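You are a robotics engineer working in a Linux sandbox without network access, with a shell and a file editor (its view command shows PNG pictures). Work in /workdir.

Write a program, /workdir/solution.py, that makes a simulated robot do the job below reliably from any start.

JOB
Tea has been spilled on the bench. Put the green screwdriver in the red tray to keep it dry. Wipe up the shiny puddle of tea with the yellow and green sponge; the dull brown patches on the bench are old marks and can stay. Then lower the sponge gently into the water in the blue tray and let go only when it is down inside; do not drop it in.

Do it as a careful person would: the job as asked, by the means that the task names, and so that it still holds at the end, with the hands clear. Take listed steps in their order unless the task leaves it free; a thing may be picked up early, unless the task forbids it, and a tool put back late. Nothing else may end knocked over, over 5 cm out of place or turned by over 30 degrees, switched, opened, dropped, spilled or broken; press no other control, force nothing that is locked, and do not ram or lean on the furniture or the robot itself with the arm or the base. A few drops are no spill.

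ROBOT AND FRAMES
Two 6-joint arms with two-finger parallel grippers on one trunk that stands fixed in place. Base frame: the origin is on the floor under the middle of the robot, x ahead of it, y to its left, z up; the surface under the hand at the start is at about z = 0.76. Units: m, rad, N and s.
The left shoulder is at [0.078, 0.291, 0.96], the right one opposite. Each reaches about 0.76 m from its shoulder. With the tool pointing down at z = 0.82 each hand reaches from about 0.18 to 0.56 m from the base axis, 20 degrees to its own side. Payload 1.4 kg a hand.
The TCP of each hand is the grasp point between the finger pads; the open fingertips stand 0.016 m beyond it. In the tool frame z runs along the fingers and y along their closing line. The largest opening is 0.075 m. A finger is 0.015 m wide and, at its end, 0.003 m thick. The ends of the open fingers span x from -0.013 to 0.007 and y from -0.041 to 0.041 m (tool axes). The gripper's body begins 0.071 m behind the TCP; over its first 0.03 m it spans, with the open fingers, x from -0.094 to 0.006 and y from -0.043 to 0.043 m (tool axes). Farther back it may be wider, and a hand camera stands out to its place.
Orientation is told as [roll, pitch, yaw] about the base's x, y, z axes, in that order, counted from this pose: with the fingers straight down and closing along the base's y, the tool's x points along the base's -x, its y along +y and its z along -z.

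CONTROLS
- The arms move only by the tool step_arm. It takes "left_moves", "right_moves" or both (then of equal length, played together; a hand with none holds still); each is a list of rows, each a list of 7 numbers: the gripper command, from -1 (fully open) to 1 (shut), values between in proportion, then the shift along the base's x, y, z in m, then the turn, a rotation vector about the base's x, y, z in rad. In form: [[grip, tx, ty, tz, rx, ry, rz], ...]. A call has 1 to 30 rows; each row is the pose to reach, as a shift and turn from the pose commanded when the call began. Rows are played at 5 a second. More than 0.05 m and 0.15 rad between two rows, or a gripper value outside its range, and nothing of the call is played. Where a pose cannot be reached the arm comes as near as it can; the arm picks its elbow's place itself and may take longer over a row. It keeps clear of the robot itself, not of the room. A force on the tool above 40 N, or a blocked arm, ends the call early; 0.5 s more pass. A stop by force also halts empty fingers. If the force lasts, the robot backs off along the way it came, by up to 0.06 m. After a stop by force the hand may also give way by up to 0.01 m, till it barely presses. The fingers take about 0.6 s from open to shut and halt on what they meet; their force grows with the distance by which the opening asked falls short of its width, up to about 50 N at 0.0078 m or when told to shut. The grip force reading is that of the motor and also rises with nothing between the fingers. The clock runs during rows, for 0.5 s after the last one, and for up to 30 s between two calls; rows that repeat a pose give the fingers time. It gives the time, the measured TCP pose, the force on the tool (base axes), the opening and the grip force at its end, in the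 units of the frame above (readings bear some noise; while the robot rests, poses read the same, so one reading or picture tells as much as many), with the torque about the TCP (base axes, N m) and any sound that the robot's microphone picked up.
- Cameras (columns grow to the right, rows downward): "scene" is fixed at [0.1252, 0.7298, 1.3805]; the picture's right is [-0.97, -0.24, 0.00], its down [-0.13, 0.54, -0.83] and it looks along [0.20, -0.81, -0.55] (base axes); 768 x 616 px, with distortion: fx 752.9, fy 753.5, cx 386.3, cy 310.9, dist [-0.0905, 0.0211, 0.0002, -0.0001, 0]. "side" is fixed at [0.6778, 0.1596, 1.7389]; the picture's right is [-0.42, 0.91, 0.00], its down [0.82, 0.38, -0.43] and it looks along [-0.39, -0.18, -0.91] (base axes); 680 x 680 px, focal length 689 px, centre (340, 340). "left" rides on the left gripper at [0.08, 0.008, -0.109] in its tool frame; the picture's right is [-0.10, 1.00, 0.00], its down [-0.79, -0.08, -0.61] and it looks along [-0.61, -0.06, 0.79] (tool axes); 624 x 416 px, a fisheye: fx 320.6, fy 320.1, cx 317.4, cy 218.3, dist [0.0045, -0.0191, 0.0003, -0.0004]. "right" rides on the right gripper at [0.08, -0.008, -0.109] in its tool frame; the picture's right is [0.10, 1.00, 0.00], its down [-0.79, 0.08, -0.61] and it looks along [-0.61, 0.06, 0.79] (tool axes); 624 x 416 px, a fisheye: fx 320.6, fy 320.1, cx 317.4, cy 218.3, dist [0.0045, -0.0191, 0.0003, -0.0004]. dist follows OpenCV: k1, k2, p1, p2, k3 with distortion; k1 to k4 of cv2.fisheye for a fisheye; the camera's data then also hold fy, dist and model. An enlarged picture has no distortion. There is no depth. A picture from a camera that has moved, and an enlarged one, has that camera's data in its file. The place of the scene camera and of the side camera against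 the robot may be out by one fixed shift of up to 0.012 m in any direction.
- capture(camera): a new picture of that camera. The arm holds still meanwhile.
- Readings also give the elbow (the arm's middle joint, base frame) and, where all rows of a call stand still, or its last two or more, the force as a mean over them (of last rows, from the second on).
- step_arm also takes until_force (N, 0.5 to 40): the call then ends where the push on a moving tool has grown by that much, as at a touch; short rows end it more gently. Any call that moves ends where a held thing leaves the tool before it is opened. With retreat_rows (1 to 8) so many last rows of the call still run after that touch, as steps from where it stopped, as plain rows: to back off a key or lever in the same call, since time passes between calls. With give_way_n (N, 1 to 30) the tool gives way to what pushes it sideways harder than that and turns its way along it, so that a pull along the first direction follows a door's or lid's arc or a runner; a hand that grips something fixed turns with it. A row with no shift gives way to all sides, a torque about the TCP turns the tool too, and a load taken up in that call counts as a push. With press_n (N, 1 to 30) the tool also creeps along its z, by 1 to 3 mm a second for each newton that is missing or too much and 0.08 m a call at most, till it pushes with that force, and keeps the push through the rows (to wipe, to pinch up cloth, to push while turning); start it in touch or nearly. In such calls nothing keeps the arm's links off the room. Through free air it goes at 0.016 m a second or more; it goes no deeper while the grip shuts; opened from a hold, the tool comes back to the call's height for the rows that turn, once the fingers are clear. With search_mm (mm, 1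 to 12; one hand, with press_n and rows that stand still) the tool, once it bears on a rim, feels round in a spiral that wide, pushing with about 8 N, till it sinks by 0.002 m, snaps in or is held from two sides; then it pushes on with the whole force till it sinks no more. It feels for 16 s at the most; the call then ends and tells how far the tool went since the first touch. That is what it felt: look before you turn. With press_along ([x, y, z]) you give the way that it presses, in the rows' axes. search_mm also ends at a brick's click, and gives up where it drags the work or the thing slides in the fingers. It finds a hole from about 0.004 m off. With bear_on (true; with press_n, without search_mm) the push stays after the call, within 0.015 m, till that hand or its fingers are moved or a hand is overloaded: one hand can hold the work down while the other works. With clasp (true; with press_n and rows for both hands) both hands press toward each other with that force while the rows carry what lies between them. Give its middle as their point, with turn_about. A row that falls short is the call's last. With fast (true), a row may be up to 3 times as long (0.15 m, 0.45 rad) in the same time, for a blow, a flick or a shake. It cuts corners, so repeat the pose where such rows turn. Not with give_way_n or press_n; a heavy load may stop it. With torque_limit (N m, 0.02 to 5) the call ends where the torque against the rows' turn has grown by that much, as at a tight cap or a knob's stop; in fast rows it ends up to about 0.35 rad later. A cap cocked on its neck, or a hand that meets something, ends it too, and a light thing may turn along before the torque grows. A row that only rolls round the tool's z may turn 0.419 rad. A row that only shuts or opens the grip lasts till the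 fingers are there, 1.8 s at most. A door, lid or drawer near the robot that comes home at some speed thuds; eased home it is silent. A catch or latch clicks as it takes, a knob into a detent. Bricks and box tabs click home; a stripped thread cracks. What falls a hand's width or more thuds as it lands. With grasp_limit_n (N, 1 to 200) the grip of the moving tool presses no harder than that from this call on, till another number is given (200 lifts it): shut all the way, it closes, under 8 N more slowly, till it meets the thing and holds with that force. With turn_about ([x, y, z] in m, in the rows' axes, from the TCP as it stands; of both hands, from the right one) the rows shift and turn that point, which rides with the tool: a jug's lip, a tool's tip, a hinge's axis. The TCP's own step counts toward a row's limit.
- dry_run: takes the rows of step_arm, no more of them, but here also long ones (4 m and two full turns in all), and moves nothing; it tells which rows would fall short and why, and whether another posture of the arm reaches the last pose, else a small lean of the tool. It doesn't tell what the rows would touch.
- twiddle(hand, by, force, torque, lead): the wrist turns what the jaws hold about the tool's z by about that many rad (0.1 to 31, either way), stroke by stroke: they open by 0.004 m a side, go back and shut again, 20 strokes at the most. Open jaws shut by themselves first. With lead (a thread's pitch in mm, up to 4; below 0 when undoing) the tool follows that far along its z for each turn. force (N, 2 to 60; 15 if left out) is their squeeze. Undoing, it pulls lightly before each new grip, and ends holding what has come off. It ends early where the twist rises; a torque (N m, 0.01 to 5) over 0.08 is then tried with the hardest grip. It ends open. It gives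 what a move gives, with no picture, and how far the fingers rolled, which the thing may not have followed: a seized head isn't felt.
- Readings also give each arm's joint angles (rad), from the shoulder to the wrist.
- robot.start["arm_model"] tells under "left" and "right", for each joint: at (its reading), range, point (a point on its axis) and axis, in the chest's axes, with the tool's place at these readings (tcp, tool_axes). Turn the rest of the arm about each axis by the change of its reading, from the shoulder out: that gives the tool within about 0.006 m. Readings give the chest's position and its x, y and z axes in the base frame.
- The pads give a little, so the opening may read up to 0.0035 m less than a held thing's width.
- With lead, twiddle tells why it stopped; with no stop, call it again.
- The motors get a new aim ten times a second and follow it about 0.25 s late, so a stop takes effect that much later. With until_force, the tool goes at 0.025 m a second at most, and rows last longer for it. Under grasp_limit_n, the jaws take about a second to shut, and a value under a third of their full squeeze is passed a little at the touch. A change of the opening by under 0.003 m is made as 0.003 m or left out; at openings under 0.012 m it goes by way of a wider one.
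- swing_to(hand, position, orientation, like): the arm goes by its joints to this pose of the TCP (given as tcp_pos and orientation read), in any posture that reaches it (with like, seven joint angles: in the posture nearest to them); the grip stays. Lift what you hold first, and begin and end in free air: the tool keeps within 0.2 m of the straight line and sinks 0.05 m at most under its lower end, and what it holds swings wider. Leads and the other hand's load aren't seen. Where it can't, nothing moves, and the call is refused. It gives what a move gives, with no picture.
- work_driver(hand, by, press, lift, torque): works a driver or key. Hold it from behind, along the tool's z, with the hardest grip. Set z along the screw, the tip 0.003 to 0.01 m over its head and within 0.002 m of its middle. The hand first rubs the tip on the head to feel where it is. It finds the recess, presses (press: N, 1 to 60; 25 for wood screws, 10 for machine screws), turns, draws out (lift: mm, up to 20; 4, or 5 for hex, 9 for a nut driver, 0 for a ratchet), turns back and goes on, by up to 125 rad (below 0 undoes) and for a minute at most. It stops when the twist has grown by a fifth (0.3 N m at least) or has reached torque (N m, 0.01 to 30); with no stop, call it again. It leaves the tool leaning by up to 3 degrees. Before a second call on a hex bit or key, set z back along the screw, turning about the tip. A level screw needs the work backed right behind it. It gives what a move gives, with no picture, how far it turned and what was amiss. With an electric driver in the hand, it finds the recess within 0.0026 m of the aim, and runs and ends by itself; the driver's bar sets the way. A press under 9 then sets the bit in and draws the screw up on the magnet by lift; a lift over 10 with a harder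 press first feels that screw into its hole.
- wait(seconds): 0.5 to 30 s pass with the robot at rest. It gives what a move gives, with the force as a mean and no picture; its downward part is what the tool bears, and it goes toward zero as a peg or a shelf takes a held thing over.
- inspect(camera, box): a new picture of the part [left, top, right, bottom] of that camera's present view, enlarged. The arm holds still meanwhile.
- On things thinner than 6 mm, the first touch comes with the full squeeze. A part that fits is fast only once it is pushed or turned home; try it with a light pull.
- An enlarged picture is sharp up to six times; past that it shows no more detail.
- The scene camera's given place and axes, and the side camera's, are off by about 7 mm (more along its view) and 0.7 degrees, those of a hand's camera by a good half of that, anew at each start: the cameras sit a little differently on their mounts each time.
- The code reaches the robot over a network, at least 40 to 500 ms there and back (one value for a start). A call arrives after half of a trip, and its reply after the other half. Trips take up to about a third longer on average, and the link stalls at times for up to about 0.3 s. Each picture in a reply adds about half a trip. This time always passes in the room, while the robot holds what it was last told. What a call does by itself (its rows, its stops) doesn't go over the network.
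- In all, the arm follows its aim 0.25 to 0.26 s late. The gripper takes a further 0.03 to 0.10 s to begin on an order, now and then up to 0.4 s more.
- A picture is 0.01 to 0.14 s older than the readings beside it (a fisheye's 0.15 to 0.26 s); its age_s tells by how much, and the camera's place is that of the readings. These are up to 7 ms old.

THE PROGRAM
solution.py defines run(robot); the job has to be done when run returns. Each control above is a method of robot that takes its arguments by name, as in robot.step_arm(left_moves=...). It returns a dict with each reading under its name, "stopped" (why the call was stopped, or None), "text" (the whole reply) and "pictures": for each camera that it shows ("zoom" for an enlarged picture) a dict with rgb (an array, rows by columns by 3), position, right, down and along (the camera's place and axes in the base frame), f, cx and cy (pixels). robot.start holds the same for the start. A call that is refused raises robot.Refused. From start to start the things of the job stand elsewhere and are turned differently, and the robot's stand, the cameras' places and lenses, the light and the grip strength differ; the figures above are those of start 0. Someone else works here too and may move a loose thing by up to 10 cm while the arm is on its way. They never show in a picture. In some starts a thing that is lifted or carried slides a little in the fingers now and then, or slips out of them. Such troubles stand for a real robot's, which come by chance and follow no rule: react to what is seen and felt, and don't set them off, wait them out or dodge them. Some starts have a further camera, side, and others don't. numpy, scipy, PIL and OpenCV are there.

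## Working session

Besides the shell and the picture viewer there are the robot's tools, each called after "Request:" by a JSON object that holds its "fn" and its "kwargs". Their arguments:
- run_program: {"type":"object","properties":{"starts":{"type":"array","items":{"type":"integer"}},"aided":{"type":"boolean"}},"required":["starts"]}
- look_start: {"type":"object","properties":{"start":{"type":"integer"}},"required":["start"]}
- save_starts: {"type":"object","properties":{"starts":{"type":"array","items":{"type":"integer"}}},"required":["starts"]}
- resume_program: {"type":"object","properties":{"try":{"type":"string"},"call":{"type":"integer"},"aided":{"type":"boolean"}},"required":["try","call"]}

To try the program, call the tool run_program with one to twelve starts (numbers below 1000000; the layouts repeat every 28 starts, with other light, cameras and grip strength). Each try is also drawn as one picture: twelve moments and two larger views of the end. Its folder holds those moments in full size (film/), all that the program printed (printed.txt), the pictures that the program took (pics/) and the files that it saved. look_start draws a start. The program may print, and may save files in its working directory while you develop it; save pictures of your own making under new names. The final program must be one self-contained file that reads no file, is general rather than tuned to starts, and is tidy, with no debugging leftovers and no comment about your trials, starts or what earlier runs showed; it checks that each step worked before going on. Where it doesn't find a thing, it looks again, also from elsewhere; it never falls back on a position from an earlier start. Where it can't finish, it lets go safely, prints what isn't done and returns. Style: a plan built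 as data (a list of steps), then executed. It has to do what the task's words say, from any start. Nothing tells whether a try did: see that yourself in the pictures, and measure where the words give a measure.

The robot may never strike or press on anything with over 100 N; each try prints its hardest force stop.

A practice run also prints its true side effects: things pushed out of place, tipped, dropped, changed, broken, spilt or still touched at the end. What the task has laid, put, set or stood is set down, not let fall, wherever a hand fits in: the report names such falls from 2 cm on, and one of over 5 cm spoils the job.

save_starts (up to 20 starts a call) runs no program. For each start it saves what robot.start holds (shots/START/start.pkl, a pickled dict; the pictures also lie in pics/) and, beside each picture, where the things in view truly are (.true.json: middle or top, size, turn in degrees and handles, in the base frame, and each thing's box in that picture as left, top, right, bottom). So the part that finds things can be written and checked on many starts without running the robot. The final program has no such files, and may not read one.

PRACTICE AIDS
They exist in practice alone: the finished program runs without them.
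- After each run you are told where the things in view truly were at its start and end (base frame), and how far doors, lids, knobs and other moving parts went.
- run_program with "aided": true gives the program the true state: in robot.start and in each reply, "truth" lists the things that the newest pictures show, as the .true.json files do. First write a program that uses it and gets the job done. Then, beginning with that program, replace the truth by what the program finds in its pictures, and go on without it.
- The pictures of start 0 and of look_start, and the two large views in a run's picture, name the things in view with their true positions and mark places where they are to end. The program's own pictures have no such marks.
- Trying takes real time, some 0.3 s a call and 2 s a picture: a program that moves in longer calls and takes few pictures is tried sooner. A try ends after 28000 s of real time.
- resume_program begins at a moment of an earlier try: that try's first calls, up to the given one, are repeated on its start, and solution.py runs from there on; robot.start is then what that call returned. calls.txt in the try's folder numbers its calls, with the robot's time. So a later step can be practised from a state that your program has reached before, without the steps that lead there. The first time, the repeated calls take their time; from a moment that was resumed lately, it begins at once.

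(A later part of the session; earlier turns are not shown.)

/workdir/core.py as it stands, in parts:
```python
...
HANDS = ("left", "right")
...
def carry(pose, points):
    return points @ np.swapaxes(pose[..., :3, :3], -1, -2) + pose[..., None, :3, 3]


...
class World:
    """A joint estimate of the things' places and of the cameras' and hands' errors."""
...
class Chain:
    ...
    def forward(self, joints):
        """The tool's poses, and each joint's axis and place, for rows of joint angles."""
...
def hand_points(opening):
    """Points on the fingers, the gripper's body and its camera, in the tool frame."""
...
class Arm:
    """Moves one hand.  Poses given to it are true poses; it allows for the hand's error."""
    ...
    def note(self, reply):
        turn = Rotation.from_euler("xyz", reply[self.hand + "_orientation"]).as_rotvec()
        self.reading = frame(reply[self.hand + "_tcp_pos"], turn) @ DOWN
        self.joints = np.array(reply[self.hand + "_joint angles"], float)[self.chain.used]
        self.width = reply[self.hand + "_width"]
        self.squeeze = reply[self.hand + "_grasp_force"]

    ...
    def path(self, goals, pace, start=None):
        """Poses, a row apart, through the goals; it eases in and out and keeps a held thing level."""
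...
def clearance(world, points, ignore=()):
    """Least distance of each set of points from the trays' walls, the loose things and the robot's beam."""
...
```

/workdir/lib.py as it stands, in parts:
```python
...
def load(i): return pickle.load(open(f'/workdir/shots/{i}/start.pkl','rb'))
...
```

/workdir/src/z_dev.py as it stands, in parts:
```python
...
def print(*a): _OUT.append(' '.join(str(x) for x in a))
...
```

View /workdir/tmp/m1.png

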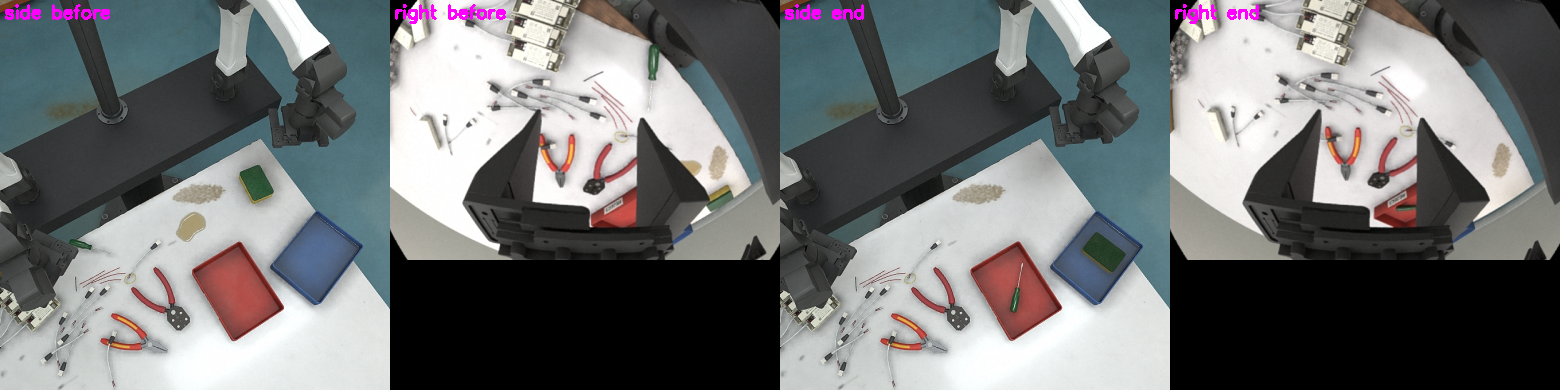

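```bash
cd /workdir; grep -l "meet the robot" runs/*/dev.txt | wc -l; grep -h "meet the robot" runs/01[2-7]*/dev.txt | cut -c1-200 | head; cat > tmp/t_post.py <<'EOF'
import sys,glob,pickle,numpy as np
sys.path.insert(0,'/workdir')
from core import *
class R: pass
rows=[]
for run in sorted(glob.glob('runs/01[2-7]*')):
    try: s,L=pickle.load(open(run+'/log.pkl','rb'))
    except Exception: continue
    r=R(); r.start=s; arms={h:Arm(r,h,World()) for h in HANDS}; best=None
    for e in L:
        if e[0]=='step_arm':
            h='left' if 'left_moves' in e[1] else 'right'; a=arms[h]; a.note(e[2])
            pl=a.chain.forward(a.joints[None])[2][0]
            hit=any('out of reach' in k for k in e[2])
            d=np.hypot(pl[:,0]-0.0,pl[:,1]); 
            if hit and '777777' in run: print(run,h,pl.round(3).tolist(),a.joints.round(2))
            if best is None or d[2:].min()<best[0]: best=(d[2:].min(),int(d[2:].argmin()+2),pl[d[2:].argmin()+2].round(3).tolist(),hit,run[5:],h)
    rows.append(best)
for b in sorted(rows)[:14]: print(round(b[0],3),*b[1:])
EOF
python3 tmp/t_post.py; grep -h strokes runs/017_start777777/dev.txt
```

```text
6
   dry left hand would fall short: row 16 (row 16: the arm would meet the robot's body; short by 0.014 m and 0.0 rad; no clear posture reaches the last pose from here; it does with the tool turned by 
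   dry right hand would fall short: row 10, 11 (row 10: the arm would meet the robot's body; short by 0.019 m and 0.0 rad; no clear posture reaches the last pose from here; it does with the tool turne
   dry right hand would fall short: row 11, 12 (row 11: the arm would meet the robot's body; short by 0.044 m and 0.0 rad; no clear posture reaches the last pose from here; it does with the tool turne
   #14 t19.0 r x6  p[0.2267, -0.1733, 0.8111] F[0.3, -0.3, 1.8] w0.0749 g0.1  {'right hand out of reach, approached as far as the arm can': "row 5 (row 5: the arm would meet the robot's body; short by
   dry left hand would fall short: row 16 (row 16: the arm would meet the robot's body; short by 0.007 m and 0.0 rad; no clear posture reaches the last pose from here; it does with the tool turned by 
   dry right hand would fall short: row 10, 11 (row 10: the arm would meet the robot's body; short by 0.019 m and 0.0 rad; no clear posture reaches the last pose from here; it does with the tool turne
   dry right hand would fall short: row 11, 12 (row 11: the arm would meet the robot's body; short by 0.042 m and 0.0 rad; no clear posture reaches the last pose from here; it does with the tool turne
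   #14 t17.0 r x6  p[0.2282, -0.173, 0.8099] F[0.9, -1.9, 2.4] w0.0749 g0.1  {'right hand out of reach, approached as far as the arm can': "row 5 (row 5: the arm would meet the robot's body; short by 
   #18 t19.8 r x3  p[0.228, -0.1731, 0.8099] F[0.5, -0.8, 1.3] w0.0749 g0.1  {'right hand out of reach, approached as far as the arm can': "row 2 (row 2: the arm would meet the robot's body; short by 
   #22 t22.4 r x3  p[0.2279, -0.1731, 0.8098] F[1.4, -2.1, 2.0] w0.0749 g0.0  {'right hand out of reach, approached as far as the arm can': "row 2 (row 2: the arm would meet the robot's body; short by
runs/017_start777777 left [[0.06, 0.3, 0.919], [0.073, 0.284, 0.96], [0.142, 0.198, 1.199], [0.26, 0.052, 1.03], [0.298, 0.005, 0.972], [0.291, 0.035, 0.929]] [0.89 0.44 2.11 0.28 1.98 0.77]
runs/017_start777777 left [[0.06, 0.3, 0.919], [0.073, 0.284, 0.96], [0.142, 0.198, 1.199], [0.259, 0.052, 1.03], [0.297, 0.005, 0.972], [0.291, 0.035, 0.929]] [0.89 0.44 2.11 0.28 1.98 0.77]
0.197 3 [0.188, 0.059, 1.112] False 016_start78 left
0.204 2 [0.166, 0.119, 1.143] False 017_start1000 left
0.204 2 [0.165, 0.12, 1.145] False 016_start75 left
0.211 2 [0.158, 0.139, 1.163] False 016_start76 left
0.211 2 [0.172, 0.123, 1.144] False 017_start654321 left
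0.212 2 [0.171, 0.124, 1.146] False 016_start74 left
0.212 2 [0.172, 0.123, 1.144] False 016_start73 left
0.213 2 [0.172, 0.125, 1.145] False 017_start50044 left
0.218 2 [0.183, 0.118, 1.133] False 013_start57 left
0.219 2 [0.168, 0.14, 1.16] False 017_start2003 left
0.221 2 [0.166, 0.146, 1.165] False 014_start71 left
0.221 2 [0.183, 0.124, 1.138] False 014_start70 left
0.221 2 [0.165, 0.148, 1.166] False 017_start99991 left
0.225 2 [0.185, 0.127, 1.14] False 014_start66 left
strokes [[[0.327, 0.114], [0.327, -0.006]], [[0.337, 0.114], [0.337, -0.006]]] 0.0 0.36
```

```bash
cd /workdir; cat > tmp/t_beam.py <<'EOF'
import sys,glob,pickle,numpy as np
sys.path.insert(0,'/workdir')
from core import *
class R: pass
rows=[]; P=hand_points(0.05)
for run in sorted(glob.glob('runs/01[2-7]*')):
    try: s,L=pickle.load(open(run+'/log.pkl','rb'))
    except Exception: continue
    r=R(); r.start=s; arms={h:Arm(r,h,World()) for h in HANDS}; best={}
    for e in L:
        if e[0]=='step_arm':
            h='left' if 'left_moves' in e[1] else 'right'; a=arms[h]; a.note(e[2])
            hit=any('out of reach' in k and 'body' in str(v) for k,v in e[2].items())
            pts=carry(a.reading,P); d=clearance(World(),pts[:,None]); i=d.argmin()
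            if hit not in best or d[i]<best[hit][0]: best[hit]=(d[i],P[i].round(3).tolist(),pts[i].round(3).tolist(),hit,run[5:],h)
    rows+=best.values()
for b in sorted(rows)[:22]: print(round(b[0],3),*b[1:])
EOF
python3 tmp/t_beam.py
```

```text
0.004 [0.11, -0.02, -0.125] [0.159, 0.025, 0.849] True 017_start777777 left
0.005 [0.11, -0.02, -0.125] [0.16, 0.084, 0.851] False 017_start777777 left
0.006 [0.11, -0.02, -0.125] [0.16, 0.247, 0.854] False 016_start77 left
0.014 [0.11, 0.02, -0.125] [0.169, -0.028, 0.847] False 017_start2003 left
0.015 [0.11, 0.02, -0.125] [0.17, -0.023, 0.852] False 014_start71 left
0.017 [0.11, -0.02, -0.125] [0.171, -0.013, 0.855] False 017_start400013 left
0.02 [0.11, 0.02, -0.125] [0.175, 0.019, 0.82] False 016_start74 left
0.02 [0.11, -0.02, -0.125] [0.175, -0.242, 0.854] False 016_start78 right
0.02 [0.11, -0.02, -0.125] [0.17, 0.144, 0.864] False 014_start62 left
0.022 [0.093, 0.02, -0.107] [0.158, 0.299, 0.872] False 014_start63 left
0.022 [0.008, 0.047, -0.065] [0.177, -0.175, 0.845] False 014_start64 right
0.022 [0.008, 0.047, -0.065] [0.177, -0.176, 0.84] False 013_start36 right
0.023 [0.008, 0.047, -0.065] [0.178, -0.176, 0.841] False 017_start50044 right
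0.023 [0.11, -0.02, -0.125] [0.168, 0.141, 0.87] False 013_start34 left
0.024 [0.11, -0.02, -0.125] [0.167, 0.142, 0.87] False 017_start500002 left
0.024 [0.11, -0.02, -0.125] [0.179, -0.014, 0.85] False 017_start123456 right
0.025 [0.093, 0.02, -0.107] [0.159, 0.297, 0.874] False 013_start35 left
0.025 [0.11, -0.02, -0.125] [0.18, 0.214, 0.848] False 014_start69 left
0.026 [0.11, -0.02, -0.125] [0.179, -0.203, 0.862] False 017_start10021 right
0.028 [0.11, -0.02, -0.125] [0.179, -0.201, 0.865] False 012_start53 right
0.028 [0.11, -0.02, -0.125] [0.179, -0.2, 0.865] False 013_start53 right
0.029 [0.008, 0.043, -0.045] [0.183, -0.176, 0.856] True 013_start36 right
```

```bash
cd /workdir && wc -l src/* && cat src/a_geometry.py src/b_view.py
```

```text
  100 src/a_geometry.py
  212 src/b_view.py
  233 src/c_world.py
  164 src/d_arm.py
  127 src/e_plan.py
   88 src/f_tea.py
  428 src/g_job.py
   73 src/z_dev.py
    1 src/z_faults.txt
 1426 total
"""Put the screwdriver in the red tray, wipe up the tea, lay the sponge in the blue tray.

The trays, the sponge and the screwdriver are found by colour and fitted by their
outlines.  The same fit estimates how far each camera and hand is from its reading,
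so moves are planned in true coordinates.  PLAN, at the end, lists the steps.
"""
import cv2
import numpy as np
from scipy.spatial.transform import Rotation

BENCH = 0.76
TRAY = np.array([0.200, 0.150, 0.040])
TRAY_WALL = 0.006
TRAY_FLOOR = 0.003
SPONGE = np.array([0.095, 0.065, 0.032])
HANDLE = np.array([0.063, 0.016, 0.016])
SHAFT = 0.063
FULL_OPENING = 0.075
FINGER_REACH = 0.016
FINGER_TIPS = np.array([[0.0047, -0.0397, 0.016], [0.0047, 0.0397, 0.016]])
HANDS = ("left", "right")
TRAYS = ("red tray", "blue tray")
HOME = {"screwdriver": "red tray", "sponge": "blue tray"}
DOWN = np.diag([-1.0, 1.0, -1.0, 1.0])


class Setback(Exception):
    """A step did not work out; the plan may try it again."""


# ------------------------------------------------------------------ geometry

def wrap(angle, period=2 * np.pi):
    return (angle + period / 2) % period - period / 2


def grid_of(*axes):
    return np.stack(np.meshgrid(*axes, indexing="ij"), -1).reshape(-1, len(axes))


def frame(shift=(0, 0, 0), turn=(0, 0, 0)):
    """Homogeneous poses from shifts and rotation vectors; both may be batches."""
    shift, turn = np.broadcast_arrays(np.array(shift, float), np.array(turn, float))
    pose = np.zeros(shift.shape[:-1] + (4, 4))
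    matrices = Rotation.from_rotvec(turn.reshape(-1, 3).copy()).as_matrix()
    pose[..., :3, :3] = matrices.reshape(shift.shape[:-1] + (3, 3))
    pose[..., :3, 3] = shift
    pose[..., 3, 3] = 1
    return pose


def carry(pose, points):
    return points @ np.swapaxes(pose[..., :3, :3], -1, -2) + pose[..., None, :3, 3]


def turn_of(pose):
    return Rotation.from_matrix(pose[..., :3, :3]).as_rotvec()


def heading(pose):
    return np.arctan2(pose[..., 1, 0], pose[..., 0, 0])


def raised(pose, by):
    return frame((0, 0, by)) @ pose


def backed(pose, by):
    return pose @ frame((0, 0, -by))


def rounded_rectangle(size, radius, z):
    arc = np.linspace(0, np.pi / 2, 5)
    corner = size[:2] / 2 - radius + radius * np.c_[np.cos(arc), np.sin(arc)]
    ring = np.vstack([corner, corner[::-1] * [-1, 1], -corner, corner[::-1] * [1, -1]])
    return np.c_[ring, np.full(len(ring), z)]


def box_distance(points, size):
    """Level distance from a centred rectangle, negative inside it."""
    d = np.abs(points[..., :2]) - size[:2] / 2
    return np.linalg.norm(np.maximum(d, 0), axis=-1) + np.minimum(d.max(-1), 0)


def handle_outline():
    around = np.linspace(0, 2 * np.pi, 12, endpoint=False)
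    sections = ((-0.0315, 0.004), (-0.028, 0.0062), (0.0, 0.0075), (0.028, 0.0062), (0.0315, 0.004))
    return np.vstack([np.c_[np.full(12, x), r * np.cos(around), r * np.sin(around)] for x, r in sections])


# Each thing's frame lies at its middle (the screwdriver's at its handle's), x along its length.
# OUTLINE holds the coloured part that is fitted: of the sponge, its green pad.
SIZE = {"red tray": TRAY, "blue tray": TRAY, "sponge": SPONGE, "screwdriver": HANDLE}
TRAY_OUTLINE = np.vstack([rounded_rectangle(TRAY, 0.007, z) for z in (-0.017, 0.020)])
OUTLINE = {
    "red tray": TRAY_OUTLINE,
    "blue tray": TRAY_OUTLINE,
    "sponge": np.vstack([rounded_rectangle(SPONGE, 0.008, z) for z in (0.0105, 0.016)]),
    "screwdriver": handle_outline(),
}


# ------------------------------------------------------------------ pictures

def sample(image, uv):
    uv = np.asarray(uv, np.float32)
    return cv2.remap(image.astype(np.float32), uv[..., 0], uv[..., 1], cv2.INTER_LINEAR)


def disc(radius):
    side = 2 * max(int(round(radius)), 1) + 1
    return cv2.getStructuringElement(cv2.MORPH_ELLIPSE, (side, side))


def grown(mask, radius):
    return cv2.dilate(mask.astype(np.uint8), disc(radius)) > 0


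def opened(mask, radius):
    return cv2.morphologyEx(mask.astype(np.uint8), cv2.MORPH_OPEN, disc(radius)) > 0


def outlines(mask, least_area):
    found, _ = cv2.findContours(mask.astype(np.uint8), cv2.RETR_EXTERNAL, cv2.CHAIN_APPROX_NONE)
    return [c for c in found if cv2.contourArea(c) >= least_area]


def filled(mask, convex=False):
    out = np.zeros(mask.shape, np.uint8)
    for contour in outlines(mask, 4):
        cv2.fillPoly(out, [cv2.convexHull(contour) if convex else contour], 1)
    return out > 0


def outside_by(rays, points):
    """Angle by which each ray passes outside the convex outline of the points."""
    middle = points.mean(0) / np.linalg.norm(points.mean(0))
    across = np.cross(middle, [0.01, 1.0, 0.01])
    flat = points @ np.c_[across, np.cross(middle, across)] / np.maximum(points @ middle, 1e-3)[:, None]
    hull = points[cv2.convexHull(flat.astype(np.float32), returnPoints=False)[:, 0]]
    normals = np.cross(hull, np.roll(hull, -1, 0))
    normals /= np.maximum(np.linalg.norm(normals, axis=1), 1e-12)[:, None]
    return (rays @ (normals * -np.sign(normals @ middle)[:, None]).T).max(1)


class Grid:
    """A level raster over the bench: rows run along x, columns along y."""

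    def __init__(self, low, high, step):
        self.low, self.step = np.array(low, float), step
        self.xy = np.stack(np.meshgrid(np.arange(low[0], high[0], step),
                                       np.arange(low[1], high[1], step), indexing="ij"), -1)
        self.shape = self.xy.shape[:2]

    def at(self, z):
        return np.dstack([self.xy, np.full(self.shape, z)])

    def cell(self, xy):
        index = np.round((np.asarray(xy)[..., :2] - self.low) / self.step).astype(int)
        return tuple(np.moveaxis(np.clip(index, 0, np.array(self.shape) - 1), -1, 0))


class View:
    """One picture with its lens, its camera's pose and its colour classes."""

    def __init__(self, name, picture):
        self.name = name
        self.model = picture.get("model")
        self.dist = np.array(picture.get("dist", np.zeros(5)), float)
        self.focal = np.array([picture["f"], picture.get("fy", picture["f"])], float)
        self.centre = np.array([picture["cx"], picture["cy"]], float)
        axes = np.array([picture["right"], picture["down"], picture["along"]], float).T
        self.given = frame(picture["position"], Rotation.from_matrix(axes).as_rotvec())
        self.pivot = self.given[:3, 3].copy()
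        self.pose = self.given
        self._classify(np.asarray(picture["rgb"]))

    def _classify(self, rgb):
        pixels = rgb[::3, ::3].reshape(-1, 3).astype(float)
        top = pixels.max(1)
        pale = pixels[(top - pixels.min(1) < 0.2 * top) & (top > 110)]
        white = np.full(3, 220.0)
        if len(pale) > 50:
            white = np.median(pale[pale.mean(1) >= np.percentile(pale.mean(1), 40)], 0)
        self.burnt = (pale.min(1) >= 252).mean() if len(pale) else 0.0
        self.image = (rgb / white).astype(np.float32)
        smooth = cv2.GaussianBlur(self.image, (0, 0), 0.7)
        self.hue, self.sat, self.val = cv2.split(cv2.cvtColor(smooth, cv2.COLOR_RGB2HSV))
        self.dark = ((self.val < 0.36) & (self.sat < 0.25)) | (self.val < 0.12)
        self.hidden = ((self.val < 0.42) & (self.sat < 0.25)) | (self.val < 0.1)
        self.green = self.coloured(95, 155, 0.22)
        self.mask = {"red tray": self.coloured(-12, 12, 0.33), "blue tray": self.coloured(204, 235, 0.23),
                     "sponge": self.green, "screwdriver": self._handles()}
        self.solid = {thing: filled(mask, thing == "blue tray") for thing, mask in self.mask.items()}
        self.ground = ((self.val > 0.45) & (self.sat < 0.35)) | self.coloured(175, 200, 0.2)

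    def _handles(self):
        """The green patches too slim to be the sponge, with the olive rims that reflections give them."""
        count, labels, stats, middles = cv2.connectedComponentsWithStats(self.green.astype(np.uint8))
        depth = cv2.distanceTransform(self.green.astype(np.uint8), cv2.DIST_L2, 3)
        slim = np.zeros(count, bool)
        for i in np.flatnonzero(stats[1:, cv2.CC_STAT_AREA] > 12) + 1:
            fall = -(self.given[:3, :3] @ self.rays(middles[i])[0])[2]
            distance = (self.given[2, 3] - BENCH) / max(fall, 0.1)
            slim[i] = depth[labels == i].max() * distance / self.focal[0] < 0.014
        mask, olive = slim[labels], self.coloured(40, 96, 0.2) & (self.val < 0.45)
        for _ in range(12):
            mask |= olive & grown(mask, 1)
        return mask

    def coloured(self, first_hue, last_hue, least_sat):
        in_band = (self.hue - first_hue) % 360 < last_hue - first_hue
        return in_band & (self.sat > least_sat) & (self.val > 0.1)

    def corrected(self, error):
        """The camera's pose, given its error as a turn about the pivot and a shift."""
        pose = frame(turn=error[:3])
        pose[:3, 3] = self.pivot + error[3:] - pose[:3, :3] @ self.pivot
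        return pose @ self.given

    def rays(self, uv):
        """Unit rays, in the camera's axes, through these pixels."""
        q = (np.asarray(uv, float).reshape(-1, 2) - self.centre) / self.focal
        k = self.dist
        if self.model == "fisheye":
            radius = np.maximum(np.hypot(*q.T), 1e-9)
            angle = radius
            for _ in range(8):
                angle = radius / np.polyval([k[3], k[2], k[1], k[0], 1], angle ** 2)
            return np.c_[q * (np.sin(angle) / radius)[:, None], np.cos(angle)]
        if self.model:
            q = cv2.undistortPoints(q[:, None], np.eye(3), k)[:, 0]
        rays = np.c_[q, np.ones(len(q))]
        return rays / np.linalg.norm(rays, axis=1)[:, None]

    def pixels(self, points):
        x, y, z = np.moveaxis((points - self.pose[:3, 3]) @ self.pose[:3, :3], -1, 0)
        k = self.dist
        if self.model == "fisheye":
            radius = np.maximum(np.hypot(x, y), 1e-9)
            angle = np.arctan2(radius, z)
            gain = angle * np.polyval([k[3], k[2], k[1], k[0], 1], np.minimum(angle, 1.5) ** 2) / radius
            u, v = x * gain, y * gain
        else:
            x, y = x / np.maximum(z, 1e-3), y / np.maximum(z, 1e-3)
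            r2 = np.minimum(x * x + y * y, 1.0)
            gain = np.polyval([k[4], k[1], k[0], 1], r2)
            u = x * gain + 2 * k[2] * x * y + k[3] * (r2 + 2 * x * x)
            v = y * gain + 2 * k[3] * x * y + k[2] * (r2 + 2 * y * y)
        return np.stack([u, v], -1) * self.focal + self.centre

    def scale(self, points):
        """Pixels to the metre at these points."""
        return self.focal[0] / np.linalg.norm(points - self.pose[:3, 3], axis=-1)

    def trust(self, points):
        """1 where the camera looks steeply enough, and from near enough, to place things."""
        offset = self.pose[:3, 3] - points
        distance = np.linalg.norm(offset, axis=-1)
        steep = np.clip((offset[..., 2] / distance - 0.25) / 0.15, 0, 1)
        return steep * np.clip((0.75 - distance) / 0.2, 0, 1) if self.name in HANDS else steep

    def hide(self, balls):
        """Marks the parts of the picture behind these balls (x, y, z, radius) as unseen."""
        cover = np.zeros(self.hidden.shape, np.uint8)
        ahead = (balls[:, :3] - self.pose[:3, 3]) @ self.pose[:3, 2] > 0.1
        for ball in balls[ahead]:
            u, v = np.clip(self.pixels(ball[:3]), -5000, 5000)
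            cv2.circle(cover, (int(u), int(v)), int(ball[3] * self.scale(ball[:3])), 1, -1)
        self.hidden |= (cover > 0) & (self.sat < 0.2)
        self.ground &= ~self.hidden

    def blank(self, points):
        """Marks whatever lies at or behind a thing with these corners as unseen."""
        if ((points - self.pose[:3, 3]) @ self.pose[:3, 2]).min() > 0.01:
            cover = self.silhouette(points, 0.012)
            self.hidden |= cover
            for mask in (self.ground, *self.mask.values(), *self.solid.values()):
                mask &= ~cover

    def silhouette(self, points, grow=0.0):
        hull = cv2.convexHull(np.clip(self.pixels(points), -2000, 2000).astype(np.int32))
        mask = np.zeros(self.hidden.shape, np.uint8)
        cv2.fillConvexPoly(mask, hull, 1)
        if grow:
            cv2.polylines(mask, [hull], True, 1, int(np.clip(2 * grow * self.scale(points.mean(0)), 1, 120)))
        return mask > 0

    def edge_rays(self, thing, points):
        """Rays along the unhidden outline of the thing expected at these points."""
        mask = self.mask[thing]
        near = self.silhouette(points, 0.025)
        if thing in TRAYS:
            mask = mask & grown(opened(self.solid[thing], min(0.009 * self.scale(points.mean(0)), 9)), 2)
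        beyond = self.ground if thing in TRAYS else ~self.hidden & ~self.green & ~mask
        steps = np.arange(-3, 4.1, 0.5)
        contours = [c[:, 0] for c in outlines(mask, 25) if near[c[:, 0, 1], c[:, 0, 0]].mean() > 0.6]
        found = []
        for contour in contours:
            along = np.roll(contour, -3, 0) - np.roll(contour, 3, 0)
            out = np.c_[-along[:, 1], along[:, 0]] / np.maximum(np.hypot(*along.T), 1e-6)[:, None]
            uv = contour[:, None] + out[:, None] * steps[:, None]
            profile = sample(self.image, uv)
            slope = np.linalg.norm(profile[:, 2:] - profile[:, :-2], axis=2)
            slope = np.maximum(slope - 0.5 * slope.max(1, keepdims=True), 1e-9)
            edge = contour + out * (slope @ steps[1:-1] / slope.sum(1))[:, None]
            outermost = outside_by(self.rays(contour), self.rays(np.vstack(contours))) > -2.5 / self.focal[0]
            found.append(edge[outermost & (sample(beyond, uv[:, -2:]).min(1) > 0.5)])
        found = np.vstack(found) if found else np.zeros((0, 2))
        if len(found) < 15:
            return None
        return self.rays(found[np.linspace(0, len(found) - 1, min(len(found) // 2, 70)).astype(int)])
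```

```bash
cd /workdir && cat src/c_world.py src/d_arm.py
```

```text
# ------------------------------------------------------------------ estimating the scene

class Mount:
    """Where a hand's camera truly sits on its gripper, told by the open fingertips."""

    def __init__(self):
        self.shift = np.zeros(3)
        self.always_dark = None

    def learn(self, view, tool):
        self.always_dark = view.dark if self.always_dark is None else self.always_dark & view.dark
        tips = []
        for u, v in view.pixels(carry(tool, FINGER_TIPS)).astype(int):
            window = self.always_dark[v - 35:v + 50, u - 40:u + 40]
            _, labels = cv2.connectedComponents(opened(window, 1).astype(np.uint8))
            if not labels[-1].any():
                return
            rows, columns = np.nonzero(labels == np.bincount(labels[-1][labels[-1] > 0]).argmax())
            end = columns[rows <= rows.min() + 3]
            if rows.min() == 0 or np.ptp(end) > 12:
                return
            tips.append([end.mean() + u - 40, rows.min() + v - 35])
        camera = np.linalg.inv(tool) @ view.given
        across = [np.eye(3) - np.outer(ray, ray) for ray in view.rays(tips) @ camera[:3, :3].T]
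        place = np.linalg.solve(sum(across), sum(a @ tip for a, tip in zip(across, FINGER_TIPS)))
        miss = np.linalg.norm(across[0] @ (place - FINGER_TIPS[0]))
        if miss < 0.0015 and np.linalg.norm(place - camera[:3, 3]) < 0.02:
            self.shift = place - camera[:3, 3]


def edge_misfit(view, camera, rays, points):
    """How far edge rays miss the outline of the points, in standard deviations."""
    local = (points - camera[:3, 3]) @ camera[:3, :3]
    spread = np.hypot(1.2 / view.focal[0], 0.0012 / np.linalg.norm(local.mean(0)))
    return outside_by(rays, local) / spread


def shaft_evidence(view, pose):
    """Positive if the handle has its neck, and a thin line runs on from it, at the pose's +x end."""
    strip = Grid((0.0, -0.016), (0.08, 0.0163), 0.0005)
    along, across = strip.xy[:, 0, 0], strip.xy[0, :, 1]
    beyond = np.flatnonzero(along > 0.038)
    lines = grid_of(np.arange(-0.003, 0.0031, 0.0005), np.arange(-0.1, 0.101, 0.01))
    columns = strip.cell(np.dstack(np.broadcast_arrays(along[beyond], lines[:, :1] + lines[:, 1:] * along[beyond])))[1]
    strengths = []
    for end in (1, -1):
        uv = view.pixels(carry(pose, end * strip.at(0.0)))
        shade = np.clip(sample(view.val, uv) * 200, 0, 255).astype(np.uint8)
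        ridge = cv2.blur(np.abs(shade.astype(np.float32) - cv2.medianBlur(shade, 17)), (3, 3))
        line = np.percentile(ridge[beyond, columns], 30, axis=1).max()
        width = sample(view.solid["screwdriver"], uv).sum(1) * strip.step
        neck = width[(along > 0.019) & (along < 0.025)].mean()
        strengths.append(np.array([np.log(line + 3), -np.clip(neck, 0.006, 0.02) / 0.004]))
    return np.clip(strengths[0] - strengths[1], -1.5, 1.5).sum() * min(view.scale(pose[:3, 3]) / 1200, 1)


def robust_fit(start, mean, covariance, terms, scales):
    """Gauss-Newton fit of a Gaussian prior and (indices, misfit function) terms."""
    x, prior = start.copy(), np.linalg.inv(covariance)
    information = prior
    for scale in scales:
        information, gradient = prior.copy(), prior @ (x - mean)
        for index, misfit in terms:
            r = misfit(x[index])
            jacobian = np.array([misfit(x[index] + 1e-4 * e) - r for e in np.eye(len(index))]) / 1e-4
            weighted = jacobian / (1 + (r / scale) ** 2)
            information[np.ix_(index, index)] += weighted @ jacobian.T
            gradient[index] += weighted @ r
        x -= np.linalg.solve(information, gradient)
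    return x, np.linalg.inv(information)


class World:
    """A joint estimate of the things' places and of the cameras' and hands' errors."""

    AREA = Grid((0.10, -0.60), (0.95, 0.56), 0.004)
    FIXED_ERROR = np.array([0.007] * 3 + [0.007] * 3)
    HAND_ERROR = np.array([0.04] * 3 + [0.007, 0.007, 0.009])
    THING_DRIFT = np.array([0.002, 0.002, 0.02])
    THING_UNKNOWN = np.array([0.04, 0.04, 0.5])

    def __init__(self):
        cameras = ("scene", "side") + HANDS
        self.slot = {name: np.arange(6) + 6 * i for i, name in enumerate(cameras)}
        self.slot.update({name: np.arange(3) + 24 + 3 * i for i, name in enumerate(SIZE)})
        self.x = np.zeros(36)
        self.cov = np.diag(np.r_[np.tile(self.FIXED_ERROR, 2), np.tile(self.HAND_ERROR, 2),
                                 np.tile(self.THING_UNKNOWN, 4)] ** 2)
        self.known = set()
        self.shaft = np.zeros(2)
        self.seen_by = {name: [] for name in SIZE}

    def error(self, camera):
        return self.x[self.slot[camera]]

    def pose(self, thing, place=None):
        x, y, yaw = self.x[self.slot[thing]] if place is None else place
        floor = TRAY_FLOOR if thing not in TRAYS and self.tray_at(self.x[self.slot[thing]]) else 0.0
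        return frame((x, y, BENCH + floor + SIZE[thing][2] / 2), (0, 0, yaw))

    def tray_at(self, point):
        for tray in self.known.intersection(TRAYS):
            local = carry(np.linalg.inv(self.pose(tray)), np.array([[point[0], point[1], BENCH]]))
            if box_distance(local, TRAY)[0] < -TRAY_WALL:
                return tray
        return None

    def forget(self, thing):
        index = self.slot[thing]
        self.cov[index, :] = self.cov[:, index] = 0
        self.cov[index, index] = self.THING_UNKNOWN ** 2
        self.known.discard(thing)
        if thing == "screwdriver":
            self.shaft = np.zeros(2)

    def hand_moved(self, hand, travel):
        """A hand's error changes with its posture; travel is the joints' change in rad."""
        change = self.HAND_ERROR * (0.12 + 0.4 * min(travel, 1.5))
        keep = np.ones(len(self.x))
        keep[self.slot[hand]] = np.sqrt(1 - np.minimum(change / self.HAND_ERROR, 0.4) ** 2)
        self.x *= keep
        self.cov *= np.outer(keep, keep)
        self.cov[self.slot[hand], self.slot[hand]] += change ** 2

    def update(self, views, things):
        """Takes in new pictures; a thing that is no longer where it was is found anew."""
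        self._aim(views, self.x)
        present = [thing for thing in things if thing != "screwdriver" and self._search(thing, views)]
        for thing in present:
            if thing not in self.known:
                self._settle_turn(thing, views, present)
        if "screwdriver" in things:
            self._aim(views, self._fit(views, present, self.x)[0])
            present += ["screwdriver"] * self._search("screwdriver", views)
        for thing in present:
            self.cov[self.slot[thing], self.slot[thing]] += self.THING_DRIFT ** 2
        x, cov, support = self._fit(views, present, self.x)
        surprise = np.abs(x - self.x) / np.sqrt(np.diag(self.cov))
        moved = [thing for thing in present if surprise[self.slot[thing]].max() > 3]
        for thing in moved:
            self.forget(thing)
        if moved:
            x, cov, support = self._fit(views, present, x)
        self.x, self.cov = x, cov
        self.seen_by = {thing: [name for name, seen in support if seen == thing] for thing in SIZE}
        self.known.update(thing for thing in present if self.seen_by[thing])
        self._aim(views, self.x)
        self._face_shaft([view for view in views if view.name in self.seen_by["screwdriver"]])

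    def _aim(self, views, x):
        for view in views:
            view.pose = view.corrected(x[self.slot[view.name]])

    def _settle_turn(self, thing, views, present):
        """Keeps whichever of a rectangle's two quarter turns more of its edges agree with."""
        yaw = self.slot[thing][2]
        counts = []
        for _ in range(2):
            support = self._fit(views, present, self.x)[2]
            counts.append(sum(count for (_, seen), count in support.items() if seen == thing))
            self.x[yaw] += np.pi / 2
        self.x[yaw] += np.pi / 2 * np.argmax(counts) - np.pi

    def _fit(self, views, things, x):
        """The fitted state, its covariance and the edge points that agree, by camera and thing."""
        terms = {}
        for view in views:
            for thing in things:
                points = carry(self.pose(thing), OUTLINE[thing])
                rays = view.edge_rays(thing, points) if view.trust(points.mean(0)) > 0.3 else None
                if rays is not None:
                    terms[view.name, thing] = self._term(view, thing, rays)
        for scales in ((12, 12, 6, 6, 3, 2, 1, 1), (1, 0.6, 0.6, 0.6)):
            x, cov = robust_fit(x, self.x, self.cov, terms.values(), scales)
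            agree = {key: np.abs(misfit(x[index])) < 1.2 for key, (index, misfit) in terms.items()}
            terms = {key: term for key, term in terms.items() if agree[key].mean() > 0.4}
        return x, cov, {key: agree[key].sum() for key in terms}

    def _face_shaft(self, views):
        """Turns the screwdriver's frame toward the end at which the pictures so far show its shaft."""
        pose = self.pose("screwdriver")
        self.shaft += pose[:2, 0] * sum(shaft_evidence(view, pose) for view in views)
        if self.shaft @ pose[:2, 0] < 0:
            self.x[self.slot["screwdriver"][2]] += np.pi

    def _term(self, view, thing, rays):
        height = self.pose(thing)[2, 3]

        def misfit(p):
            points = carry(frame((p[6], p[7], height), (0, 0, p[8])), OUTLINE[thing])
            return edge_misfit(view, view.corrected(p[:6]), rays, points)
        return np.r_[self.slot[view.name], self.slot[thing]], misfit

    def _search(self, thing, views):
        """Slides the thing's footprint over the bench to see whether it has gone elsewhere."""
        grid, size = self.AREA, SIZE[thing]
        heights = np.unique(OUTLINE[thing][:, 2]) if thing != "screwdriver" else [0.0]
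        levels = [grid.at(BENCH + size[2] / 2 + z) for z in heights]
        layers = []
        for view in views:
            own = view.solid[thing]
            other = (view.ground if thing in TRAYS else ~view.hidden) & ~own
            maps = np.array([sample(np.dstack([own, other]), view.pixels(level)) for level in levels])
            own, other = maps[..., 0].min(0), maps[..., 1].max(0)
            trust = view.trust(levels[0]).astype(np.float32)
            layers.append(np.dstack([own - other, other - own]) * trust[..., None])
        total = sum(layers)
        reach = int(np.hypot(*size[:2]) / 2 / grid.step) + 5
        offsets = np.moveaxis(np.mgrid[-reach:reach + 1, -reach:reach + 1], 0, -1) * grid.step
        yaws = np.arange(0, np.pi, np.pi / 18)
        kernels, scores = [], []
        for yaw in yaws:
            d = box_distance(offsets @ frame(turn=(0, 0, yaw))[:2, :2], size)
            inner, outer = d < -0.002, (d > 0.004) & (d < 0.014)
            kernels.append(np.dstack([0.65 * inner / inner.sum(), 0.35 * outer / outer.sum()]))
            scores.append(sum(cv2.filter2D(total[..., i], -1, kernels[-1][..., i]) for i in (0, 1)))
        scores = np.array(scores)
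        turn, row, column = np.unravel_index(scores.argmax(), scores.shape)
        patches = [np.pad(layer, ((reach, reach), (reach, reach), (0, 0)))
                   [row:row + 2 * reach + 1, column:column + 2 * reach + 1] for layer in layers]
        found = bool(max((patch * kernels[turn]).sum() for patch in patches) > 0.4)
        if thing in self.known:
            x, y, yaw = self.x[self.slot[thing]]
            close = np.linalg.norm(grid.xy - [x, y], axis=-1) < 0.015
            still = scores[np.abs(wrap(yaws - yaw, np.pi)) < 0.2][:, close].max(initial=-1)
            if still > 0.75 * scores.max() or (not found and still > -0.2):
                return True
        self.forget(thing)
        if found:
            self.x[self.slot[thing]] = *grid.xy[row, column], yaws[turn]
        return found


# ------------------------------------------------------------------ arms

ELBOW = 2


class Chain:
    """One arm's kinematics, for judging many poses at once."""

    def __init__(self, model, chest):
        limits = np.array(model["range"], float)
        self.used = np.flatnonzero(limits[:, 1] > limits[:, 0])
        self.limits = limits[self.used]
        self.rest = np.array(model["at"], float)[self.used]
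        self.points = carry(chest, np.array(model["point"], float)[self.used])
        self.axes = np.array(model["axis"], float)[self.used] @ chest[:3, :3].T
        self.tool = chest @ frame(model["tcp"], Rotation.from_matrix(np.transpose(model["tool_axes"])).as_rotvec())

    def forward(self, joints):
        """The tool's poses, and each joint's axis and place, for rows of joint angles."""
        pose = np.tile(np.eye(4), (len(joints), 1, 1))
        axes, places = [], []
        for axis, point, angle in zip(self.axes, self.points, (joints - self.rest).T):
            axes.append(pose[:, :3, :3] @ axis)
            places.append(pose[:, :3, :3] @ point + pose[:, :3, 3])
            turn = frame(turn=angle[:, None] * axis)
            turn[:, :3, 3] = point - turn[:, :3, :3] @ point
            pose = pose @ turn
        return pose @ self.tool, np.stack(axes, 1), np.stack(places, 1)

    def solve(self, poses):
        """Joint angles for the poses, and their room to the nearest limit (negative: out of reach)."""
        joints = np.tile(self.rest, (len(poses), 1))
        for _ in range(18):
            now, axes, places = self.forward(joints)
            miss = np.c_[poses[:, :3, 3] - now[:, :3, 3], 0.2 * turn_of(poses @ np.linalg.inv(now))]
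            slope = np.concatenate([np.cross(axes, now[:, None, :3, 3] - places), 0.2 * axes], 2)
            step = np.linalg.solve(slope @ np.swapaxes(slope, 1, 2) + 1e-4 * np.eye(6), slope @ miss[..., None])[..., 0]
            step /= np.maximum(np.abs(step).max(1, keepdims=True) / 0.5, 1)
            joints = np.clip(joints + step, *self.limits.T)
        room = np.minimum(joints - self.limits[:, 0], self.limits[:, 1] - joints).min(1)
        return joints, np.where(np.linalg.norm(miss, axis=1) < 0.001, room, -1.0)


def hand_points(opening):
    """Points on the fingers, the gripper's body and its camera, in the tool frame."""
    points = []
    for z in np.r_[0.016, np.arange(0.005, -0.076, -0.01)]:
        back = np.interp(-z, [-0.016, 0, 0.02, 0.04, 0.06], [-0.008, -0.018, -0.03, -0.05, -0.094])
        outer = opening / 2 + np.interp(-z, [-0.016, 0, 0.02, 0.058], [0.003, 0.005, 0.009, 0.022])
        points += [(x, y, z) for x in np.linspace(back, 0.008, 2 + int(-back / 0.025)) for y in (-outer, outer)]
    points += [(x, y, z) for x in np.linspace(-0.094, 0.006, 5) for y in (-0.045, 0, 0.045) for z in (-0.065, -0.1)]
    points += [(x, y, z) for x in (-0.085, 0.0) for y in (-0.04, 0.04) for z in (-0.16, -0.22)]
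    points += [(x, y, -0.113) for x in np.linspace(0.015, 0.075, 4) for y in (-0.014, 0.014)]
    points += [(x, y, z) for x, z in ((0.076, -0.125), (0.093, -0.107), (0.11, -0.125)) for y in (-0.02, 0.02)]
    return np.array(points)


class Arm:
    """Moves one hand.  Poses given to it are true poses; it allows for the hand's error."""

    def __init__(self, robot, hand, world):
        self.robot, self.hand, self.world = robot, hand, world
        chest = frame(robot.start["chest position"],
                      Rotation.from_matrix(np.transpose(robot.start["chest axes"])).as_rotvec())
        self.chain = Chain(robot.start["arm_model"][hand], chest)
        self.mount = Mount()
        self.grip = -1.0
        self.load = self.hold = self.taken_from = None
        self.setbacks = 0
        self.note(robot.start)
        self.joints_at_look = self.joints

    def note(self, reply):
        turn = Rotation.from_euler("xyz", reply[self.hand + "_orientation"]).as_rotvec()
        self.reading = frame(reply[self.hand + "_tcp_pos"], turn) @ DOWN
        self.joints = np.array(reply[self.hand + "_joint angles"], float)[self.chain.used]
        self.width = reply[self.hand + "_width"]
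        self.squeeze = reply[self.hand + "_grasp_force"]

    @property
    def pose(self):
        error = self.world.error(self.hand)
        pose = frame(turn=error[:3]) @ self.reading
        pose[:3, 3] = self.reading[:3, 3] + error[3:]
        return pose

    def as_read(self, poses):
        error = self.world.error(self.hand)
        read = frame(turn=-error[:3]) @ poses
        read[..., :3, 3] = poses[..., :3, 3] - error[3:]
        return read

    def strain(self, poses):
        """A cost for each pose: near a joint's limit, and most of all with a straight elbow, the arm is unsteady."""
        joints, room = self.chain.solve(self.as_read(np.asarray(poses)))
        stretch = np.interp(joints[:, ELBOW], [0.25, 0.55, 0.75, 0.95, 1.2], [30, 10, 2.5, 0.7, 0], left=np.inf)
        return np.where(room > 0.03, stretch + 8 * np.maximum(0.25 - room, 0), np.inf)

    def balls(self):
        """Balls (x, y, z, radius) that cover the arm's links."""
        places = self.chain.forward(self.joints[None])[2][0]
        corners = np.vstack([places[0] - [0, 0, 0.06], places[1:], carry(self.reading, np.array([[-0.044, 0, -0.1]]))])
        centres = np.vstack([np.linspace(a, b, 8) for a, b in zip(corners, corners[1:])])
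        return np.c_[centres, np.full(len(centres), 0.06)]

    def _swing(self, pose):
        """Splits an orientation into a yaw, counted on from the arm's own direction, and a tilt."""
        x, y, z, w = Rotation.from_matrix((pose @ DOWN)[:3, :3]).as_quat()
        bearing = np.arctan2(*(pose[:3, 3] - self.chain.points[0])[1::-1])
        yaw = bearing + wrap(2 * np.arctan2(z, w) - bearing)
        return np.r_[pose[:3, 3], yaw, turn_of(frame(turn=(0, 0, -yaw)) @ pose @ DOWN)]

    def path(self, goals, pace, start=None):
        """Poses, a row apart, through the goals; it eases in and out and keeps a held thing level."""
        stations = [self._swing(pose) for pose in [self.pose if start is None else start, *goals]]
        legs = np.diff(stations, axis=0)
        lengths = np.maximum(np.linalg.norm(legs[:, :3], axis=1) / pace, np.linalg.norm(legs[:, 3:], axis=1) / 0.125)
        marks = np.r_[0, np.cumsum(lengths + 1e-6)]
        count = int(np.ceil(marks[-1])) + 1
        speeds = np.minimum(np.minimum(np.arange(1, count + 1), np.arange(count, 0, -1)) / 2, 1)
        at = np.cumsum(speeds) / speeds.sum() * marks[-1]
        states = np.array([np.interp(at, marks, column) for column in np.transpose(stations)]).T
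        return frame(states[:, :3], states[:, 3:4] * [0, 0, 1]) @ frame(turn=states[:, 4:]) @ DOWN

    def _rows(self, poses, origin):
        shifts, turns = poses[:, :3, 3] - origin[:3, 3], turn_of(poses @ np.linalg.inv(origin))
        return {self.hand + "_moves": np.c_[np.full(len(poses), self.grip), shifts, turns].tolist()}

    def can_follow(self, goals):
        """Whether the robot itself expects to get through these poses."""
        poses = self.as_read(self.path(goals, 0.05))
        poses = poses[np.unique(np.linspace(0, len(poses) - 1, 30).astype(int))]
        try:
            reply = self.robot.dry_run(**self._rows(poses, self.reading))
        except self.robot.Refused:
            return False
        return not any("fall short" in key and value for key, value in reply.items())

    def play(self, poses, **options):
        """Plays the poses as rows and tells why they ended early, if they did."""
        poses, origin = self.as_read(np.asarray(poses)), self.reading
        count = int(np.ceil(len(poses) / 22))
        for part in np.array_split(poses, count):
            reply = self.robot.step_arm(**self._rows(part, origin), **options)
            self.note(reply)
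            origin = part[-1]
            if reply["stopped"]:
                return reply["stopped"]
        return None

    def move(self, *goals, pace=0.04, **options):
        poses = self.path(goals, pace)
        return self.play(np.concatenate([poses, poses[-1:]]), **options)

    def open_to(self, width):
        self.grip = float(np.clip(1 - 2 * width / FULL_OPENING, -1, 1))

    def work_fingers(self, rows=3, **options):
        return self.play([self.pose] * rows, **options)

    def miss(self, goal):
        return np.linalg.norm(self.pose[:3, 3] - goal[:3, 3])
```

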